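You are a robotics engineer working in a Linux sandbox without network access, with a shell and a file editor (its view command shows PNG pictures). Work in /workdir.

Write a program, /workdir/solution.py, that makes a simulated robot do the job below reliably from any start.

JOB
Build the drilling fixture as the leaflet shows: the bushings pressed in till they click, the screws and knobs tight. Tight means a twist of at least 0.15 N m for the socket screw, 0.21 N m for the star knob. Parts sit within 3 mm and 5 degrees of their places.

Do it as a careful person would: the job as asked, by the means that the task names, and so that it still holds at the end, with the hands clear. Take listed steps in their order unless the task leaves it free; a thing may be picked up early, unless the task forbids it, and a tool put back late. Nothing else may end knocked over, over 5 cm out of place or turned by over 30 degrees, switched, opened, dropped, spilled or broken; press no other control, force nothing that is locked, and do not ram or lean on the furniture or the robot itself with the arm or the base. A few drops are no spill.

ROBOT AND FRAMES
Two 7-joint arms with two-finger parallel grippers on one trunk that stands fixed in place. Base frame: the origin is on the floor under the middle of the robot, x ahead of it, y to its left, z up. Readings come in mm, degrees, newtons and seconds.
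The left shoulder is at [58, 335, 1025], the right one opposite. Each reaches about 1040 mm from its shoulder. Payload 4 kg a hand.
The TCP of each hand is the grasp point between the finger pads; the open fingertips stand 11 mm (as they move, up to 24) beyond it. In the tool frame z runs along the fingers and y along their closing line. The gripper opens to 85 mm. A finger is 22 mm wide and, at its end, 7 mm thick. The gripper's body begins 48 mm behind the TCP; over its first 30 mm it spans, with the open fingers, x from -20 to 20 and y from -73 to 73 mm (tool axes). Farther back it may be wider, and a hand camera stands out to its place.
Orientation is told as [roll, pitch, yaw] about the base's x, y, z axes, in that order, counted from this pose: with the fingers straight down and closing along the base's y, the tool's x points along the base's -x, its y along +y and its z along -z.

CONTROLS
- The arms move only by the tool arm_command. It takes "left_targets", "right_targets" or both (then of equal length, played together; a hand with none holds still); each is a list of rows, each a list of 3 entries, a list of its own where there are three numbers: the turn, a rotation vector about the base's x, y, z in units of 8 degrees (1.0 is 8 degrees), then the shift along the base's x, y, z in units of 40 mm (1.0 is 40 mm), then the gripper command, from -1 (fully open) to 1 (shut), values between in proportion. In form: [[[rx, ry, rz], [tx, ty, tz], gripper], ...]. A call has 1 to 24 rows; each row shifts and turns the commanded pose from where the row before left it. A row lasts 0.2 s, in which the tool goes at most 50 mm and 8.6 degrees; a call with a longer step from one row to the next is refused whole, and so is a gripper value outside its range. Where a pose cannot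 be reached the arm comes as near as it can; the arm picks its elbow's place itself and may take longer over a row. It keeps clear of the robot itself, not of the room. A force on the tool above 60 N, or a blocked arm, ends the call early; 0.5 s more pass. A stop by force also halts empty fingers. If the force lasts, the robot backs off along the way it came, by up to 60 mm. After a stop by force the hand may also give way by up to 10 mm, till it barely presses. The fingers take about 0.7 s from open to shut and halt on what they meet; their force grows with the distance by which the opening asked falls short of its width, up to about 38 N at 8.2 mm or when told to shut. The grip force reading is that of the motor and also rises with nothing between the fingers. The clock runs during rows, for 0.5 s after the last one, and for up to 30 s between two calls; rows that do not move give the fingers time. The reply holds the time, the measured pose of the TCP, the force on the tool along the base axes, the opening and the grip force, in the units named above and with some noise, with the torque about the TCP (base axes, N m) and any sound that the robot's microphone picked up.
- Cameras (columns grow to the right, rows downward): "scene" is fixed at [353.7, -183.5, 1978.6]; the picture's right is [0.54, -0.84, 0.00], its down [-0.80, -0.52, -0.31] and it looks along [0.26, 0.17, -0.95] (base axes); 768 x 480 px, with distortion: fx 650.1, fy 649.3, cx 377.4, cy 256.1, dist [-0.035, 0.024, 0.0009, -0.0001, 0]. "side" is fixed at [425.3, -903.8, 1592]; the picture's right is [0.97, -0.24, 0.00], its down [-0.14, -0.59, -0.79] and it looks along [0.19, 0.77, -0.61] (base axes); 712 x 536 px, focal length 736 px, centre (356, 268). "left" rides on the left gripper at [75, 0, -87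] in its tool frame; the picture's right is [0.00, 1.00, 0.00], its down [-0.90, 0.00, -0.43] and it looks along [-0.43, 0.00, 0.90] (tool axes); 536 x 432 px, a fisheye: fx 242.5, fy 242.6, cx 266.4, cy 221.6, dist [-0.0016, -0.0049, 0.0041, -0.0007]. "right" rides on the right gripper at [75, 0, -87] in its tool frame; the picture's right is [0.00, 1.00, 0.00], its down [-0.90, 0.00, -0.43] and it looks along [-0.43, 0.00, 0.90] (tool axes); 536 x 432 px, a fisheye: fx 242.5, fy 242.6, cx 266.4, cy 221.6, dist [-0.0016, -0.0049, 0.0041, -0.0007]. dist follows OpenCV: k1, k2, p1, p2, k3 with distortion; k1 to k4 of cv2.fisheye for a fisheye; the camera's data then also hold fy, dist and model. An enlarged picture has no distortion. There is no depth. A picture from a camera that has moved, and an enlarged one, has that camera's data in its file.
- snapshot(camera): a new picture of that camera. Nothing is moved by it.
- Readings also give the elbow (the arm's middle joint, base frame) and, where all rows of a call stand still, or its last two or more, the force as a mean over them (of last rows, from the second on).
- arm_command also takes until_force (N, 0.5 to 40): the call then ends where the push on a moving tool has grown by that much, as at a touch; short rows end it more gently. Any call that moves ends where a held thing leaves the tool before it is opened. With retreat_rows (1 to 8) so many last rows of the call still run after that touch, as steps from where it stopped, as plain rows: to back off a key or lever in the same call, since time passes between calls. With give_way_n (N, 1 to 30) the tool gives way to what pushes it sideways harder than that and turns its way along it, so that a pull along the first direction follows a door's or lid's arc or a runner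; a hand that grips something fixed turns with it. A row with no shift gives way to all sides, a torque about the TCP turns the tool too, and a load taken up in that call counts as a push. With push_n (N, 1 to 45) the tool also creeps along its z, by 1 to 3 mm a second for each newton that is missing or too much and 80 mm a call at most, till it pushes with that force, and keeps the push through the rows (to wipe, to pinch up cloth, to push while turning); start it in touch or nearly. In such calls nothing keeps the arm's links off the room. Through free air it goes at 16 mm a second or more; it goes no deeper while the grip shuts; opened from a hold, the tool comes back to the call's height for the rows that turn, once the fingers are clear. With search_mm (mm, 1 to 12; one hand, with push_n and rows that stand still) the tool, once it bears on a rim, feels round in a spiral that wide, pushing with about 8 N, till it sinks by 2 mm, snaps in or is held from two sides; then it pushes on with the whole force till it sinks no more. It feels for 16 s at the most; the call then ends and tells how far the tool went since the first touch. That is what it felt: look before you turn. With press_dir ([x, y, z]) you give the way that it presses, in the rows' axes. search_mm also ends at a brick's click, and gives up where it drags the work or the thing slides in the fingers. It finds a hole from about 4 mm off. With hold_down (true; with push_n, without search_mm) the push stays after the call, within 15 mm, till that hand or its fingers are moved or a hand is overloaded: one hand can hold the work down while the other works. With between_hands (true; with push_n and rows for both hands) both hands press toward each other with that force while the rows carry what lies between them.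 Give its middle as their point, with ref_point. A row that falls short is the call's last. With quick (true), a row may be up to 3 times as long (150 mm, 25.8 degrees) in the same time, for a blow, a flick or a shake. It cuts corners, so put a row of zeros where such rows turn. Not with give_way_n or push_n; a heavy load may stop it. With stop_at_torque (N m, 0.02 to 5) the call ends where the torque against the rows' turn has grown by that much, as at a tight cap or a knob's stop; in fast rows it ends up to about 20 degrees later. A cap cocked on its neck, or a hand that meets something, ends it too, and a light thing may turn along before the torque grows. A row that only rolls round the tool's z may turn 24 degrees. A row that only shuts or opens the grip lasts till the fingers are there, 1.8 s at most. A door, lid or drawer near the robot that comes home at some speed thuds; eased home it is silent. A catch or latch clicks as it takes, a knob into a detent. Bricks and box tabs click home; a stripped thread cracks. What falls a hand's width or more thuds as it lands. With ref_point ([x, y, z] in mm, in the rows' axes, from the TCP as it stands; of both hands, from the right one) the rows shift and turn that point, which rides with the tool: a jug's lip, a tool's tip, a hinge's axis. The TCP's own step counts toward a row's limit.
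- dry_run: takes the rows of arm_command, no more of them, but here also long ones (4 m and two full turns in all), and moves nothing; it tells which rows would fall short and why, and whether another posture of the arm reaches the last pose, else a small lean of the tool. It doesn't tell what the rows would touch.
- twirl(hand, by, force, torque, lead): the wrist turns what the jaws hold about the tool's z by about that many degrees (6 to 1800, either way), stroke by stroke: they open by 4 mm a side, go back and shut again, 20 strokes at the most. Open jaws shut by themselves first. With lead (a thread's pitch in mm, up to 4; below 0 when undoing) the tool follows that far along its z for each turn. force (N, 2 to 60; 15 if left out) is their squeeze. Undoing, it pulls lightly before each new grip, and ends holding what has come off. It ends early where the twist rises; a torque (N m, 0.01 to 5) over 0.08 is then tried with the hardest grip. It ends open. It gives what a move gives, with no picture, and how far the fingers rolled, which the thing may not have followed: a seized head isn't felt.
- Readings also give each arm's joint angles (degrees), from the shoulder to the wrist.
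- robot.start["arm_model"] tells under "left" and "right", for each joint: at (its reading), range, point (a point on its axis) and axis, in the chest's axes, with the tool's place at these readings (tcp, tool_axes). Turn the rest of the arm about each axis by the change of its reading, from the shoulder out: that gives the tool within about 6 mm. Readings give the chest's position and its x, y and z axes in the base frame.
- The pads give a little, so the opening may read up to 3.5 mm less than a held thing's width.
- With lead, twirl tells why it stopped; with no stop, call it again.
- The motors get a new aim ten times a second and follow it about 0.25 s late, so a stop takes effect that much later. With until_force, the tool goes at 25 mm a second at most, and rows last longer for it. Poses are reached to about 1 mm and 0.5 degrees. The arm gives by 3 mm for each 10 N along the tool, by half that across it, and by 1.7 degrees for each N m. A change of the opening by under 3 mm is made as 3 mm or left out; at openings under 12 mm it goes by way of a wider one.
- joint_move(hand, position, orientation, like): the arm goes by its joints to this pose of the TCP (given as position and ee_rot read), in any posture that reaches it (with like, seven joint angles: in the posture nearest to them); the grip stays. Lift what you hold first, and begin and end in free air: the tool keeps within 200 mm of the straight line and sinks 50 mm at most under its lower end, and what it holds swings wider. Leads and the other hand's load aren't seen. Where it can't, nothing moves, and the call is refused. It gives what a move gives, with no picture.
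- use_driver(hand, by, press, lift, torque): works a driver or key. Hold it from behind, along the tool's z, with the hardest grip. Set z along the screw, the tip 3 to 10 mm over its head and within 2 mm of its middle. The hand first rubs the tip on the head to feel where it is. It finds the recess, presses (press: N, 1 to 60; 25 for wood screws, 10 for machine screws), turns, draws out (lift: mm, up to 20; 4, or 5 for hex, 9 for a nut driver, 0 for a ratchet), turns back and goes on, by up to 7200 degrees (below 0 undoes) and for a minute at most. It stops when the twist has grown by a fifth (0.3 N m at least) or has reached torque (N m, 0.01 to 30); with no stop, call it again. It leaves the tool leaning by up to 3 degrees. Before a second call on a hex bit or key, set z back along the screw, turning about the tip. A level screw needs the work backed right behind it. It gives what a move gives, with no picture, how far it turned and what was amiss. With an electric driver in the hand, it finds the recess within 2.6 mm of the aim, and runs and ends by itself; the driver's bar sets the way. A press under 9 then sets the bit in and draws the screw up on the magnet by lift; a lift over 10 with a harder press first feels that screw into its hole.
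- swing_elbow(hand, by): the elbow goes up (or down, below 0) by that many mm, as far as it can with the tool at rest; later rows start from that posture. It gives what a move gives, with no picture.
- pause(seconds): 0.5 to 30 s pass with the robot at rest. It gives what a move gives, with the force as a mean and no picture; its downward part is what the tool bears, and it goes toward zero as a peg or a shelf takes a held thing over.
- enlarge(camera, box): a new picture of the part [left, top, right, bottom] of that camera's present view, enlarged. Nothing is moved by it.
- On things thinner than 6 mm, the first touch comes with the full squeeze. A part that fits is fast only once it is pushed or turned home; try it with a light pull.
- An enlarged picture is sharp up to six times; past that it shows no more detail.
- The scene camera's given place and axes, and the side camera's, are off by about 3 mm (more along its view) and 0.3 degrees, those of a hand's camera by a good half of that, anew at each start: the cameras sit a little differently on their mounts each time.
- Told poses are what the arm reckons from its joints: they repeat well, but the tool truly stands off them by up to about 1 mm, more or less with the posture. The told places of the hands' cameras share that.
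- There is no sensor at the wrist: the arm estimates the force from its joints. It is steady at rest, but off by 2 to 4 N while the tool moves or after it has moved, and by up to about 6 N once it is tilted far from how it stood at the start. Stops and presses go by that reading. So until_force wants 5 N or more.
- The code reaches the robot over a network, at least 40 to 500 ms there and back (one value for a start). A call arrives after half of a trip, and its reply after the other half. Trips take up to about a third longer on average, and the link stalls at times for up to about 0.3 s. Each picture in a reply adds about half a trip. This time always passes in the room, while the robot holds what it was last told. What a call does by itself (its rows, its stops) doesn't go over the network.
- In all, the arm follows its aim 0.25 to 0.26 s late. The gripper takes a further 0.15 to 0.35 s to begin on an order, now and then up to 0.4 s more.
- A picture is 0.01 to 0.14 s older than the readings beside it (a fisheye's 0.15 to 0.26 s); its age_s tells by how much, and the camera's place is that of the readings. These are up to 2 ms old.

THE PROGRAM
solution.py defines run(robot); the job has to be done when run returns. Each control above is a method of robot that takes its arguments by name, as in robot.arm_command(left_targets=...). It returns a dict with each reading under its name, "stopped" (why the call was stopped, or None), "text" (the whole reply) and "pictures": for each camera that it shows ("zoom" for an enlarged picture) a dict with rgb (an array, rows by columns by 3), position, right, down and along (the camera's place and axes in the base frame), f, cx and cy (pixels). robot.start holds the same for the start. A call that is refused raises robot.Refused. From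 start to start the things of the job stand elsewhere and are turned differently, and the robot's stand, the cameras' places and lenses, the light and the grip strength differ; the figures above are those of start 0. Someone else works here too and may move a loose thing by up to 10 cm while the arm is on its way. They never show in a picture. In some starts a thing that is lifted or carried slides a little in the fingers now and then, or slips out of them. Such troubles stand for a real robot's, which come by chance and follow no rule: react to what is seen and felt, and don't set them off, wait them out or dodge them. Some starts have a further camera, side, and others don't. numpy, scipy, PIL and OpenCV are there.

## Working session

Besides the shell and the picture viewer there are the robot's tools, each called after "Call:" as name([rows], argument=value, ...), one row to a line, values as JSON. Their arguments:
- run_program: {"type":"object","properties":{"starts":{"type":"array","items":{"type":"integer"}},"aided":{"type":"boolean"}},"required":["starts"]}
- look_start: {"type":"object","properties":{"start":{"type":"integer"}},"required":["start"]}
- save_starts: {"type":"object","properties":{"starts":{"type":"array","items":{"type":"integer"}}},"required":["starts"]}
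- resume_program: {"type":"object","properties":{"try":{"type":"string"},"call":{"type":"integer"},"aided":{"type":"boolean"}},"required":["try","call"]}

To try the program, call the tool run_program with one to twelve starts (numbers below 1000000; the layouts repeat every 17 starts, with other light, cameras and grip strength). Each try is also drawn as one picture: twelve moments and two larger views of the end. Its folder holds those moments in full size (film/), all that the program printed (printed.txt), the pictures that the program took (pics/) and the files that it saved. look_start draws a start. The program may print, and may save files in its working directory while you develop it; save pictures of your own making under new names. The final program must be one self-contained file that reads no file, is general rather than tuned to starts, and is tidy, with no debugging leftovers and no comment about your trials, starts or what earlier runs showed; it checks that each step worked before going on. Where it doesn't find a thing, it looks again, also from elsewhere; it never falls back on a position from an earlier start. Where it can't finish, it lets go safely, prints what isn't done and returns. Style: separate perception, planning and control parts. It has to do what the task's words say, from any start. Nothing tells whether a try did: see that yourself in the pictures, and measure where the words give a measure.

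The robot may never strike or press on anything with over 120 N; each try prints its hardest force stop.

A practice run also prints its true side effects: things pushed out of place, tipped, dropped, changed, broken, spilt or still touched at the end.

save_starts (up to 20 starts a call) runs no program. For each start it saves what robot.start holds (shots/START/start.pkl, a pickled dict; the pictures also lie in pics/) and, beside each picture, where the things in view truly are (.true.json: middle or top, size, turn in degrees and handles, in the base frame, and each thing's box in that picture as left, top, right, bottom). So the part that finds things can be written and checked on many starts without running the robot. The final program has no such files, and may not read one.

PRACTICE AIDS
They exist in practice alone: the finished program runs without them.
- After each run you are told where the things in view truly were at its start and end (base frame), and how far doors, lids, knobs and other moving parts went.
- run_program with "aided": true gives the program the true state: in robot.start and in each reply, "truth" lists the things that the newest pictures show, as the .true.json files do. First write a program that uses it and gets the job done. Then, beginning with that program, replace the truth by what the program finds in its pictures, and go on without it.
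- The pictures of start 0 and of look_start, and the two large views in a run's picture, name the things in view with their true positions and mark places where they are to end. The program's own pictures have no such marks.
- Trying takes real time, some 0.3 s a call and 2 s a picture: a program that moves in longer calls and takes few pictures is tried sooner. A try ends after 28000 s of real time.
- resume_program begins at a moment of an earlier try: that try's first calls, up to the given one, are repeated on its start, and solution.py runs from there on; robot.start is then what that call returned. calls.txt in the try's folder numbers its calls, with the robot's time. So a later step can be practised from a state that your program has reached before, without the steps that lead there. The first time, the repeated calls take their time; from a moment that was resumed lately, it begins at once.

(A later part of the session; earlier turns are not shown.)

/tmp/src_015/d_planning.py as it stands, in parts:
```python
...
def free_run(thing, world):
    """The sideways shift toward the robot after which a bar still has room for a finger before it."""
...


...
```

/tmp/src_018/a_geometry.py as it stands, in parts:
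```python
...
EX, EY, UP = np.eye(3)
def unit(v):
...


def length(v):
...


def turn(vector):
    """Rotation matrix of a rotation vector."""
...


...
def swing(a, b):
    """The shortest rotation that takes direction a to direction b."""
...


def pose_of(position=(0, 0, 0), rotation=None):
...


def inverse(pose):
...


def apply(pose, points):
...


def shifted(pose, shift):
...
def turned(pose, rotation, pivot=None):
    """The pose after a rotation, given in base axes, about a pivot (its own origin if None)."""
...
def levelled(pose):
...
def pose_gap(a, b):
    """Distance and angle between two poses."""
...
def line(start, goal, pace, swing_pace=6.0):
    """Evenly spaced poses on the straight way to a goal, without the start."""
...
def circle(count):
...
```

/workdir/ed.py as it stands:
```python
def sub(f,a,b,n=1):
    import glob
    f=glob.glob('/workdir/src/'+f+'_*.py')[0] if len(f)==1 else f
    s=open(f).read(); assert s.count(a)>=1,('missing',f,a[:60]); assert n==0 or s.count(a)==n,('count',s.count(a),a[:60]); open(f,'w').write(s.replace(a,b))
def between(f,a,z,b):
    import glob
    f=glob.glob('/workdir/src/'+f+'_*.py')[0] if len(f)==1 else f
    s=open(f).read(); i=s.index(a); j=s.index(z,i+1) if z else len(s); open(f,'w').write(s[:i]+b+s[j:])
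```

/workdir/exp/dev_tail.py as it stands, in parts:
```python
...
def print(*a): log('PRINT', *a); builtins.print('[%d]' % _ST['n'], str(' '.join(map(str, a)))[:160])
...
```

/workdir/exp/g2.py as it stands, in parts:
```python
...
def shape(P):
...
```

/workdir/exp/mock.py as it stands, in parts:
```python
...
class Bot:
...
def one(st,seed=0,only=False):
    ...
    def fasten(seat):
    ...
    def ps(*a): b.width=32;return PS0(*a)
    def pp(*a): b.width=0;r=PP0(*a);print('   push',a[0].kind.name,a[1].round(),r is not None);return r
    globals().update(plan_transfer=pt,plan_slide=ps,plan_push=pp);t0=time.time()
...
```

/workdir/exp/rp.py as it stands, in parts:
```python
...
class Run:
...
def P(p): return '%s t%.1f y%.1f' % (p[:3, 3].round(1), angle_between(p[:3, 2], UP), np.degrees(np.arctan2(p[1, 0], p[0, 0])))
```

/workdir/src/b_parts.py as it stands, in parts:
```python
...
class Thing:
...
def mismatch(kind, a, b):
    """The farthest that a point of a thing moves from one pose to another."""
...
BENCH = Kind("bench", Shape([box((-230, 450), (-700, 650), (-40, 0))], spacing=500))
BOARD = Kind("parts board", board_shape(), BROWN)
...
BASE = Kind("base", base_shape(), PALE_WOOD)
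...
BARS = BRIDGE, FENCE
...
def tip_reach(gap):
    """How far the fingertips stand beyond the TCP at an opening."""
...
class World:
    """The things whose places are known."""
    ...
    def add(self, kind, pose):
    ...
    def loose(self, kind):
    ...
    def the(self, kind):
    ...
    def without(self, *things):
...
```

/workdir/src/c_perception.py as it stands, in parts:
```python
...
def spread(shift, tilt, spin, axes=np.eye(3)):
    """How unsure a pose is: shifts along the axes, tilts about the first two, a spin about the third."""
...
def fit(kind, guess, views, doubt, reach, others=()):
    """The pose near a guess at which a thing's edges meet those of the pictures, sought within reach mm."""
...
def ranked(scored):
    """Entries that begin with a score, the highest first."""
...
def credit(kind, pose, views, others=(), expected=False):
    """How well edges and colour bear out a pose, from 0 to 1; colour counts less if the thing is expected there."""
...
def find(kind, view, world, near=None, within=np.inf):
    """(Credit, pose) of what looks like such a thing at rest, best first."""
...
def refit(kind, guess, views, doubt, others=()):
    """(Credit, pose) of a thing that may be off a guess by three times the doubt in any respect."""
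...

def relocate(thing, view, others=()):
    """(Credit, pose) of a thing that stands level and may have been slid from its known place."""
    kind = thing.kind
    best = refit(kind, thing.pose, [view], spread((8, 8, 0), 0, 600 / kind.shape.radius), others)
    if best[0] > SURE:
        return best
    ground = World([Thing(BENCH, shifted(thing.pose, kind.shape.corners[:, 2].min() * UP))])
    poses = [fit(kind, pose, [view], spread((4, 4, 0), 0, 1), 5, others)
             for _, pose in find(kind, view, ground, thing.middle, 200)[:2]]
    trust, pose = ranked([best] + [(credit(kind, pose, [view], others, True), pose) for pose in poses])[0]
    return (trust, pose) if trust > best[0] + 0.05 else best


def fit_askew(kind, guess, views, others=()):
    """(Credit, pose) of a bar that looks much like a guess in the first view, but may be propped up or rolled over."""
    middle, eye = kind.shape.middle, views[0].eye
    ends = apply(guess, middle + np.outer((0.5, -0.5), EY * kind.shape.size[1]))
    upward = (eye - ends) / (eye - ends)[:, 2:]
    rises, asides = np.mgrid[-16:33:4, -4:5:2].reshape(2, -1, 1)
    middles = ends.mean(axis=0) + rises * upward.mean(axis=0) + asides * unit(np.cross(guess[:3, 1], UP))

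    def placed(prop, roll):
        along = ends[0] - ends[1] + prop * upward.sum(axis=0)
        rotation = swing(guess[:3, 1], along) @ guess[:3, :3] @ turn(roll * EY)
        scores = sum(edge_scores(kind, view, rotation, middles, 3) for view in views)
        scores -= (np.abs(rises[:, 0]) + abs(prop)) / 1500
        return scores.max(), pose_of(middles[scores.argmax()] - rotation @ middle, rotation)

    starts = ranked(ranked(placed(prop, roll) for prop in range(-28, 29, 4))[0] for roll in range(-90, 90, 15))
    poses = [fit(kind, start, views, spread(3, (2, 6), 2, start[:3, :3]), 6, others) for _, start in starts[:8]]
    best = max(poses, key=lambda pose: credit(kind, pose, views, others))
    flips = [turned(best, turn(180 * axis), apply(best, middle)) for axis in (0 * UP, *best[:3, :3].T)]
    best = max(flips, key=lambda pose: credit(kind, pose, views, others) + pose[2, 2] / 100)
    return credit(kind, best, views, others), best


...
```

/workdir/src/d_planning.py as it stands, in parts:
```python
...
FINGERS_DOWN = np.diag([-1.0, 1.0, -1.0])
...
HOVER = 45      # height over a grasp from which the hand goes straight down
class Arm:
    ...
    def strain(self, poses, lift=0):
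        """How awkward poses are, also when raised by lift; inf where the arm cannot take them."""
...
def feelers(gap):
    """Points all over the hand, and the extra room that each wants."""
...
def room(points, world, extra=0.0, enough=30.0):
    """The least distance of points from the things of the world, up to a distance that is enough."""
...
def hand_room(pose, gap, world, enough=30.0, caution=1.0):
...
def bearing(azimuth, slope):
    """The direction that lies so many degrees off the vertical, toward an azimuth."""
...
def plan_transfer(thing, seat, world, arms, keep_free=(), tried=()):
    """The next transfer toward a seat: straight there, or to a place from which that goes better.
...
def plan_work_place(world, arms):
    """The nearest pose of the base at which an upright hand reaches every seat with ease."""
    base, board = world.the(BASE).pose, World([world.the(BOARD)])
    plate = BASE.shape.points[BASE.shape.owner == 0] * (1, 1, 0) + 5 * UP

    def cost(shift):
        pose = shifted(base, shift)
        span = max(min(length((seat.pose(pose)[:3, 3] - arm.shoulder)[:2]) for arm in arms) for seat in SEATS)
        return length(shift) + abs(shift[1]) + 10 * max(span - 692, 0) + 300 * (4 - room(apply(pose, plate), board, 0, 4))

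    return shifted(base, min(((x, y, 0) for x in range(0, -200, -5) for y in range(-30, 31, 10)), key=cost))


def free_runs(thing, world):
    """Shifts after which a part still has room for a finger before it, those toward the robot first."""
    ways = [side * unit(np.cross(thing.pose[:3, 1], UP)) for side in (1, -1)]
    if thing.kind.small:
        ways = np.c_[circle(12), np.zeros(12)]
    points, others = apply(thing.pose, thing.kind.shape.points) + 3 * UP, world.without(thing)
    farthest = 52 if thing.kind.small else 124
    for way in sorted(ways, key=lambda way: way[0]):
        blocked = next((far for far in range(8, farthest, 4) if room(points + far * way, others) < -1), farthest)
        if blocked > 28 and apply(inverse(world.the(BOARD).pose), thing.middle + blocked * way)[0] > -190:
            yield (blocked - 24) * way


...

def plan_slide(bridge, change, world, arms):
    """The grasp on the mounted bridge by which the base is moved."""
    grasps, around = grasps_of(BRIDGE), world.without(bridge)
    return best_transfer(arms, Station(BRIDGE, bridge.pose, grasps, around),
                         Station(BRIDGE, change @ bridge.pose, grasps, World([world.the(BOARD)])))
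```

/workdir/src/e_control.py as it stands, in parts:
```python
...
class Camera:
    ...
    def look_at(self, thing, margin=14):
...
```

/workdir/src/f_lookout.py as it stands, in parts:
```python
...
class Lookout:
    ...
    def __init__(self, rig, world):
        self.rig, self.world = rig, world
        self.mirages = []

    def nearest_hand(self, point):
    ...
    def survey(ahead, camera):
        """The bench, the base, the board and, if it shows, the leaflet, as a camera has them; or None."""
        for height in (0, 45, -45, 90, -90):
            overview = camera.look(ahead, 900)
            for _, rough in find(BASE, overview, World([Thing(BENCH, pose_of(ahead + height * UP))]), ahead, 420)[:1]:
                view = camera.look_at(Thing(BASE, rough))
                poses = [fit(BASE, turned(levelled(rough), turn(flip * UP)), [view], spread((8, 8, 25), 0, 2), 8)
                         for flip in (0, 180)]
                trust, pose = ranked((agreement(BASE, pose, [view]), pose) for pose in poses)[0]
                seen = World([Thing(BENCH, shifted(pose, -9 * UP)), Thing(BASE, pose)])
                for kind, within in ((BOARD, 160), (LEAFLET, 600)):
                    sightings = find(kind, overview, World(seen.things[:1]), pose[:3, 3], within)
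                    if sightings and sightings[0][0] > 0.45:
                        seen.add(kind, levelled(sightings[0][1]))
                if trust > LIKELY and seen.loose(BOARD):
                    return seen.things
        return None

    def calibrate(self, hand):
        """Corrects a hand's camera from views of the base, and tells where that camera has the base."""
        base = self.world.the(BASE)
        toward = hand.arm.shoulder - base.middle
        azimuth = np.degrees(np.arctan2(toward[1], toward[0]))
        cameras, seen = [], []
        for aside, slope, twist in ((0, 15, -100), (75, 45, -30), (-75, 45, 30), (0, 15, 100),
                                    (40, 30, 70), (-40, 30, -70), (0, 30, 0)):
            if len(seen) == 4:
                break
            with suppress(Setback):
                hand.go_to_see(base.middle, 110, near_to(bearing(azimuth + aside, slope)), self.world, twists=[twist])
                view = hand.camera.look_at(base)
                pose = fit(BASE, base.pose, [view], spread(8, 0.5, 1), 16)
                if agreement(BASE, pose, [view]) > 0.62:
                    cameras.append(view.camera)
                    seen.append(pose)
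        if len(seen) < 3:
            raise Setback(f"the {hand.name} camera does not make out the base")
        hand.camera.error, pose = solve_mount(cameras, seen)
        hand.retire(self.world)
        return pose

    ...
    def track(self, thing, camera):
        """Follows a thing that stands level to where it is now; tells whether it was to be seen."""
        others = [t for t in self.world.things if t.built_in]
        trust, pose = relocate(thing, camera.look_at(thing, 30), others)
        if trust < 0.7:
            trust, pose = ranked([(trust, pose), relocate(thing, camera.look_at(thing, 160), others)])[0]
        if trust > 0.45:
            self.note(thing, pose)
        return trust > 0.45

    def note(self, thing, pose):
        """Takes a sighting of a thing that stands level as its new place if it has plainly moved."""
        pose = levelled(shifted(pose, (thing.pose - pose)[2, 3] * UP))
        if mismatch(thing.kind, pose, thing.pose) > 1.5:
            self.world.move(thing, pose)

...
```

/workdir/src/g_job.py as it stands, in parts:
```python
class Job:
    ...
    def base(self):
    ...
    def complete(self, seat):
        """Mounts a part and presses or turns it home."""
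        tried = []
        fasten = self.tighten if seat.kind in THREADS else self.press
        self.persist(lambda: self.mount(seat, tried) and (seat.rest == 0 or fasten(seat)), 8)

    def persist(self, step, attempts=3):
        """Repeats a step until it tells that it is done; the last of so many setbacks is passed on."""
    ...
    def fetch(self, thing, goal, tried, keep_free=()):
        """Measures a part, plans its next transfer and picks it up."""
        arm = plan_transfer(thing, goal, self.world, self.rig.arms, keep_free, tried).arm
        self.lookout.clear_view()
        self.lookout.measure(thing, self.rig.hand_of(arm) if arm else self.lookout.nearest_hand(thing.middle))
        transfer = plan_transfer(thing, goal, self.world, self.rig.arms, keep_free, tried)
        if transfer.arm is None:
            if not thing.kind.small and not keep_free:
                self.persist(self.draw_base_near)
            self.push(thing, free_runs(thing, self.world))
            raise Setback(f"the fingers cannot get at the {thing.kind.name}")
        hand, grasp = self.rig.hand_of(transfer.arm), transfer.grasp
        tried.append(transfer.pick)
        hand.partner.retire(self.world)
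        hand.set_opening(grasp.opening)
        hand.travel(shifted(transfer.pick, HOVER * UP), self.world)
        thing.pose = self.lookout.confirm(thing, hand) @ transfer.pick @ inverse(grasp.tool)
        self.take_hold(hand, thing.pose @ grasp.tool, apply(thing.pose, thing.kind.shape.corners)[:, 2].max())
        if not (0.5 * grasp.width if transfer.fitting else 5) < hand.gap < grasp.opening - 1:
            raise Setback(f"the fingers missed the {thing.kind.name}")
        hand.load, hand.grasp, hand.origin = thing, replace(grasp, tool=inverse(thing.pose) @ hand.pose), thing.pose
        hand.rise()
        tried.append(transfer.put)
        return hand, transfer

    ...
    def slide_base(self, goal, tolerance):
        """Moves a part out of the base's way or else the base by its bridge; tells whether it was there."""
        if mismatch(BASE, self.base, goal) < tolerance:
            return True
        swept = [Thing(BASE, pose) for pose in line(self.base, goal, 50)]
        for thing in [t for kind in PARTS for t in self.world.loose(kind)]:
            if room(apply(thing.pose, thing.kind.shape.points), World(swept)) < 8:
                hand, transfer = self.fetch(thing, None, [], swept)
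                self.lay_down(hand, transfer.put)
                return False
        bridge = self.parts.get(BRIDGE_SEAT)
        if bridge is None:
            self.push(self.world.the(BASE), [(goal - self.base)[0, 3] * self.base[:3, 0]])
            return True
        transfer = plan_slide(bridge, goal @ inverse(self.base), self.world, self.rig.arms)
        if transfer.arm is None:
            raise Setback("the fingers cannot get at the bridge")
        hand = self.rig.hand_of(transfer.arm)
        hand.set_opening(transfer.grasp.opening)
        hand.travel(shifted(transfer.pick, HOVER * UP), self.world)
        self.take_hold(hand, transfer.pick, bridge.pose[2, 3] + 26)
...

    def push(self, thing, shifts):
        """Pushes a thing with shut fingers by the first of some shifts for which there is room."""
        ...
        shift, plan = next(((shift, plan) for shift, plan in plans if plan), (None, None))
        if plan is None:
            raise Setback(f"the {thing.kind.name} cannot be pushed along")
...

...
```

```bash
cd /workdir && export OMP_NUM_THREADS=1 && cat > /tmp/e.py <<'E'
from ed import *
between('c','def relocate(','def fit_askew(','''def find_slid(thing, view, others=()):
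    """(Credit, pose) of the places to which a thing that stands level may have been slid."""
    kind, ground = thing.kind, World([Thing(BENCH, shifted(thing.pose, thing.kind.shape.corners[:, 2].min() * UP))])
    poses = [fit(kind, pose, [view], spread((4, 4, 0), 0, 1), 5, others)
             for _, pose in find(kind, view, ground, thing.middle, 200) if pose_gap(pose, thing.pose)[1] < 60]
    return [(credit(kind, pose, [view], others, True), pose) for pose in poses]


''')
between('f','        others = [t for t in self.world.things if t.built_in]\n        trust, pose = relocate','        if trust > 0.45:\n            self.note','''        kind, others = thing.kind, [t for t in self.world.things if t.built_in]
        doubt = spread((8, 8, 0), 0, 600 / kind.shape.radius)
        trust, pose = refit(kind, thing.pose, [camera.look_at(thing, 30)], doubt, others)
        if trust < self.first_trust.setdefault(kind, trust) - 0.1:
            trust, pose = ranked([(trust + 0.05, pose), *find_slid(thing, camera.look_at(thing, 160), others)])[0]
''')
sub('f',"        self.mirages = []\n","        self.mirages = []       # sightings that a closer look did not bear out\n        self.first_trust = {}   # the credit that the board, the base and the leaflet had at first\n")
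sub('f',"if mismatch(thing.kind, pose, thing.pose) > 1.5:","if mismatch(thing.kind, pose, thing.pose) > thing.kind.shape.radius / 100:")
sub('f','''                    sightings = find(kind, overview, World(seen.things[:1]), pose[:3, 3], within)
                    if sightings and sightings[0][0] > 0.45:
                        seen.add(kind, levelled(sightings[0][1]))
''','''                    sightings = find(kind, overview, World(seen.things[:1]), pose[:3, 3], within)
                    like_base = [p for t, p in sightings if t > 0.45 and pose_gap(p, pose)[1] < 70]
                    seen.things += [Thing(kind, levelled(p)) for p in like_base[:1]]
''')
between('d','def free_runs(','def plan_slide(','''def free_run(points, way, world, farthest):
    """How far some points of a lying part can be slid one way."""
    return next((far for far in range(8, farthest, 4) if room(points + 3 * UP + far * way, world) < -1), farthest)


def useful_pushes(thing, world):
    """(Point, shift) of pushes that may bring a part to where the fingers get at it, the most promising first.

    A bar is pushed across, at its middle or else at an end; failing that along, so that an end comes free."""
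    others, points = world.without(thing), apply(thing.pose, thing.kind.shape.points)
    if thing.kind.small:
        pushes = [(0 * UP, way, 52, 24) for way in sorted(np.c_[circle(12), np.zeros(12)], key=lambda way: way[0])]
    else:
        across = sorted((unit(np.cross(thing.pose[:3, 1], side * UP)) for side in (1, -1)), key=lambda way: way[0])
        along = sorted((np.cross(way, UP) for way in across), key=lambda way: way[0] - free_run(points, way, others, 90))
        ends = [side * (thing.kind.shape.size[1] / 2 - 9) * thing.pose[:3, 1] for side in (1, -1)]
        pushes = ([(0 * UP, way, 124 if way[0] < -0.3 else 48, 24) for way in across]
                  + [(end, way, 60, 16) for way in across for end in ends] + [(0 * UP, way, 76, 8) for way in along])
    for offset, way, farthest, spare in pushes:
        run = free_run(points[(points - thing.middle) @ offset >= 0], way, others, farthest) - spare
        if run > 4 + 0.1 * length(offset) and apply(inverse(world.the(BOARD).pose), thing.middle + run * way)[0] > -165:
            yield thing.middle + offset, run * way


def plan_push(thing, point, shift, world, arms):
    """The arm and the first and last pose of shut fingers that push a thing in line with a point, or None."""
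    way, others, tips = unit(shift), world.without(thing), feelers(0)[0][feelers(0)[0][:, 2] > 0]
    floor = point[2] - min(thing.kind.shape.size[2], np.ptp(apply(thing.pose, thing.kind.shape.corners)[:, 2])) / 2
    heading = np.degrees(np.arctan2(way[1], way[0]))
    leans = [UP] + [bearing(heading + aside, slope) for aside in range(0, 360, 15) for slope in range(5, 56, 5)]
    options = np.array([pose_of(point + tip_reach(0) * lean, swing(UP, lean) @ turn((heading + yaw) * UP) @ FINGERS_DOWN)
                        for lean in leans for yaw in range(0, 360, 90)])
    strains = np.array([arm.strain(options, HOVER) for arm in arms]) + np.abs(options[:, :3, 2] @ np.cross(UP, way))
    for _, which, index in sorted((strains[a, i], a, i) for a, i in np.argwhere(np.isfinite(strains))):
        start = shifted(options[index], (floor + 3.5 - apply(options[index], tips)[:, 2].min()) * UP)
        while (spare := hand_room(start, 0, World([thing]), 5)) < 4.5:
            start = shifted(start, (spare - 5) * way)
        path = np.array([start] + line(start, shifted(start, shift + 5 * way), 8))
        rooms = (hand_room(shifted(pose, lift * UP), 0, others, 3, 0.15) for pose in path for lift in (0, 25, HOVER))
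        if np.isfinite(arms[which].strain(path, HOVER)).all() and all(spare > 1.5 for spare in rooms):
            return arms[which], path[0], path[-1]
    return None


''')
between('g','    def push(self, thing, shifts):','        if plan is None:','''    def push(self, thing, pushes):
        """Makes the first of some pushes (point, shift) for which the shut fingers have room."""
        plans = ((shift, plan_push(thing, point, shift, self.world, self.rig.arms)) for point, shift in pushes)
        shift, plan = next(((shift, plan) for shift, plan in plans if plan), (None, None))
''')
sub('g','''            if not thing.kind.small and not keep_free:
                self.persist(self.draw_base_near)
            self.push(thing, free_runs(thing, self.world))''','''            if thing.kind in BARS and not keep_free and apply(inverse(self.base), thing.middle)[0] > 75:
                self.persist(self.draw_base_near)
            self.push(thing, useful_pushes(thing, self.world))''')
sub('g',"self.push(self.world.the(BASE), [(goal - self.base)[0, 3] * self.base[:3, 0]])","base = self.world.the(BASE)\n            self.push(base, [(base.middle, (goal - base.pose)[0, 3] * base.pose[:3, 0])])")
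sub('g',"(seat.rest == 0 or fasten(seat)), 8)","(seat.rest == 0 or fasten(seat)), 10)")
sub('d',"for x in range(0, -200, -5) for y","for x in range(0, -200, -5) for y") if False else None
sub('d','''        return length(shift) + abs(shift[1]) + 10 * max(span - 692, 0) + 300 * (4 - room(apply(pose, plate), board, 0, 4))
''','''        overhang = max(-135 - apply(inverse(board.things[0].pose), pose[:3, 3])[0], 0)
        cramped = 4 - room(apply(pose, plate), board, 0, 4)
        return length(shift) + abs(shift[1]) + 10 * max(span - 692, 0) + 300 * (cramped + overhang)
''')
E
PYTHONPATH=. python3 /tmp/e.py; sed -i "s/print('   push',a\[0\].kind.name,a\[1\].round()/print('   push',a[0].kind.name,(a[1]-a[0].middle).round(),a[2].round()/" exp/mock.py; cat > /tmp/a.py <<'E'
exec(open('/workdir/exp/rp.py').read())
for d,i in(('020_start112',446),('020_start116',579),('020_start113',603)):
    R=Run(d);n,a,r=R[i];t,goal,w,arms=a[:4];t=w.loose(t.kind)[0]
    for k in range(4):
        t0=time.time()
        for point,shift in useful_pushes(t,w):
            pl=plan_push(t,point,shift,w,arms);print(d,(point-t.middle).round(),shift.round(),pl and (pl[0].name,P(pl[1])),'%.1f'%(time.time()-t0))
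            if pl:break
        off=point-t.middle
        t.pose=shifted(t.pose,shift) if length(off)<1 else turned(t.pose,swing(2*off,2*off+shift),t.middle-off)
        tr=plan_transfer(t,goal,w,arms);print('  ->',P(t.pose),tr.cost,tr.fitting)
        if tr.arm:break
E
python3 /tmp/a.py
```

```text
020_start112 [0. 0. 0.] [ 1. 24. -0.] None 2.8
020_start112 [-103.    2.    0.] [ 1. 44. -0.] ('left', '[556.8  19.7 783.6] t180.0 y-1.3') 2.9
  -> [663.3  73.9 756.5] t0.0 y76.7 1.7463098634082057 True
020_start116 [0. 0. 0.] [-2. 24.  0.] None 2.7
020_start116 [103.   8.   7.] [-3. 44.  0.] None 4.4
020_start116 [-103.   -8.   -7.] [-3. 44.  0.] ('left', '[534.5 222.8 775.8] t180.0 y4.2') 4.6
  -> [635.6 286.8 755.6] t3.7 y-97.9 0.8949997839712416 True
020_start113 [0. 0. 0.] [24. -0.  0.] None 1.7
020_start113 [  1. 103.   0.] [44. -1.  0.] None 3.3
020_start113 [  -1. -103.   -0.] [44. -1.  0.] None 5.0
020_start113 [0. 0. 0.] [ -1. -64.   0.] ('right', '[749.   -9.9 778.3] t170.0 y-1.0') 5.1
  -> [ 748.8 -203.5  749.6] t0.0 y-0.7 inf False
020_start113 [0. 0. 0.] [24. -0.  0.] None 1.8
020_start113 [  1. 103.   0.] [44. -1.  0.] None 3.5
020_start113 [  -1. -103.   -0.] [44. -1.  0.] ('right', '[ 711.2 -306.   777.2] t175.0 y89.3') 3.7
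  -> [ 770.4 -201.4  749.6] t0.0 y11.4 3.805047546317007 False
```

```bash
cd /workdir; ls; cat build.sh; wc -l src/*.py; bash build.sh; ls -la solution.py; tail -30 solution.py
```

```text
L
__pycache__
build.sh
ed.py
exp
mont.py
pics
runs
shots
solution.py
src
start0
#!/bin/bash
# ./build.sh -> final; ./build.sh dev [extra files] -> with the logging wrapper
cd /workdir; cat src/[a-z]_*.py > solution.py
if [ "$1" = dev ]; then shift; cat exp/dev_tail.py "$@" >> solution.py; fi
python3 -m py_compile solution.py && wc -l solution.py; python3 -m pyflakes solution.py 2>/dev/null
   221 src/a_geometry.py
   257 src/b_parts.py
   376 src/c_perception.py
   523 src/d_planning.py
   231 src/e_control.py
   311 src/f_lookout.py
   344 src/g_job.py
  2263 total
2263 solution.py
-rw-r--r-- 1 agent agent 113885 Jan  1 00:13 solution.py
            raise Setback(f"the {seat.name} bears only {twists[-2]:.2f} N m")
        print(f"The {seat.name} bears {twists[-2]:.2f} N m.")
        self.finished.add(seat)
        return False

    def finish(self):
        """Puts the base back, takes the hands clear and looks the fixture over."""
        if self.base_home is not None:
            try:
                self.persist(partial(self.put_base_back, itertools.count(2.0)))
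            except Setback:
                print("Not done: the base is not back in its place.")
        for seat, thing in list(self.parts.items()):
            with suppress(Setback):
                self.lookout.clear_view()
                self.check_seated(seat, [self.rig.overhead.look_at(thing)], self.base)
        with suppress(Setback):
            self.lookout.clear_view()
        undone = [seat.name for seat in SEATS if seat not in self.finished]
        print(f"Not done: {', '.join(undone)}." if undone else "The drilling fixture is built.")


def run(robot):
    job = Job(robot)
    try:
        job.build()
    except Setback as setback:
        print(f"Giving up: {setback}.")
        job.let_go()
    job.finish()
```

```bash
cd /workdir; export OMP_NUM_THREADS=1; time J=2 timeout 560 python3 exp/mock.py 0 4 11 7/104 2>&1 | tail -30
```

```text
== 0/0 picks 12 rows 2718 41s
   socket screw [890. -52. 746.] r ROUGH3.4 c5.0 l32/17 w34 [590.   4. 757.] 0s
   socket screw [590.  -5. 755.] l c3.5 l44/40 w13 fit 0s
   socket screw [ 617. -113.  755.] r c0.8 l6/5 w13 [590.   4. 757.] 0s
   socket screw [590.  -5. 755.] l c3.4 l45/40 w13 fit 0s
== 4/0 picks 11 rows 2504 34s
   bridge [715.  99. 763.] l c3.0 l30/30 w32 fit 0s
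   socket screw [ 698. -419.  755.] r ROUGH1.2 c2.3 l24/24 w8 [594. 123. 758.] 0s
   socket screw [590. 115. 755.] l c3.2 l45/40 w13 fit 0s
   socket screw [ 565. -429.  755.] r c5.0 l24/60 w13 fit 0s
== 11/0 picks 14 rows 2842 48s
   bridge [ 867. -137.  756.] NONE
   socket screw [ 620. -198.  755.] r c0.5 l5/5 w13 [ 653. -451.  758.] 0s
   push base [0. 0. 0.] [-70.  -0.  -0.] True
   push bridge [0. 0. 0.] [-96.   2.   0.] True
Setback: the fingers cannot get at the bridge.
   bridge [ 771. -135.  756.] r c2.2 l20/20 w32 fit 0s
   socket screw [ 604. -419.  755.] r c0.4 l4/5 w13 [ 586. -463.  758.] 0s
   socket screw [ 661. -455.  755.] r c0.4 l5/5 w13 [ 656. -443.  758.] 0s
   socket screw [ 660. -435.  755.] r c3.4 l55/30 w13 fit 0s
   socket screw [ 591. -455.  755.] r c3.5 l44/40 w13 fit 0s
== 7/104 picks 13 rows 2852 84s
real	2m6.435s
user	3m25.007s
sys	0m0.464s
```

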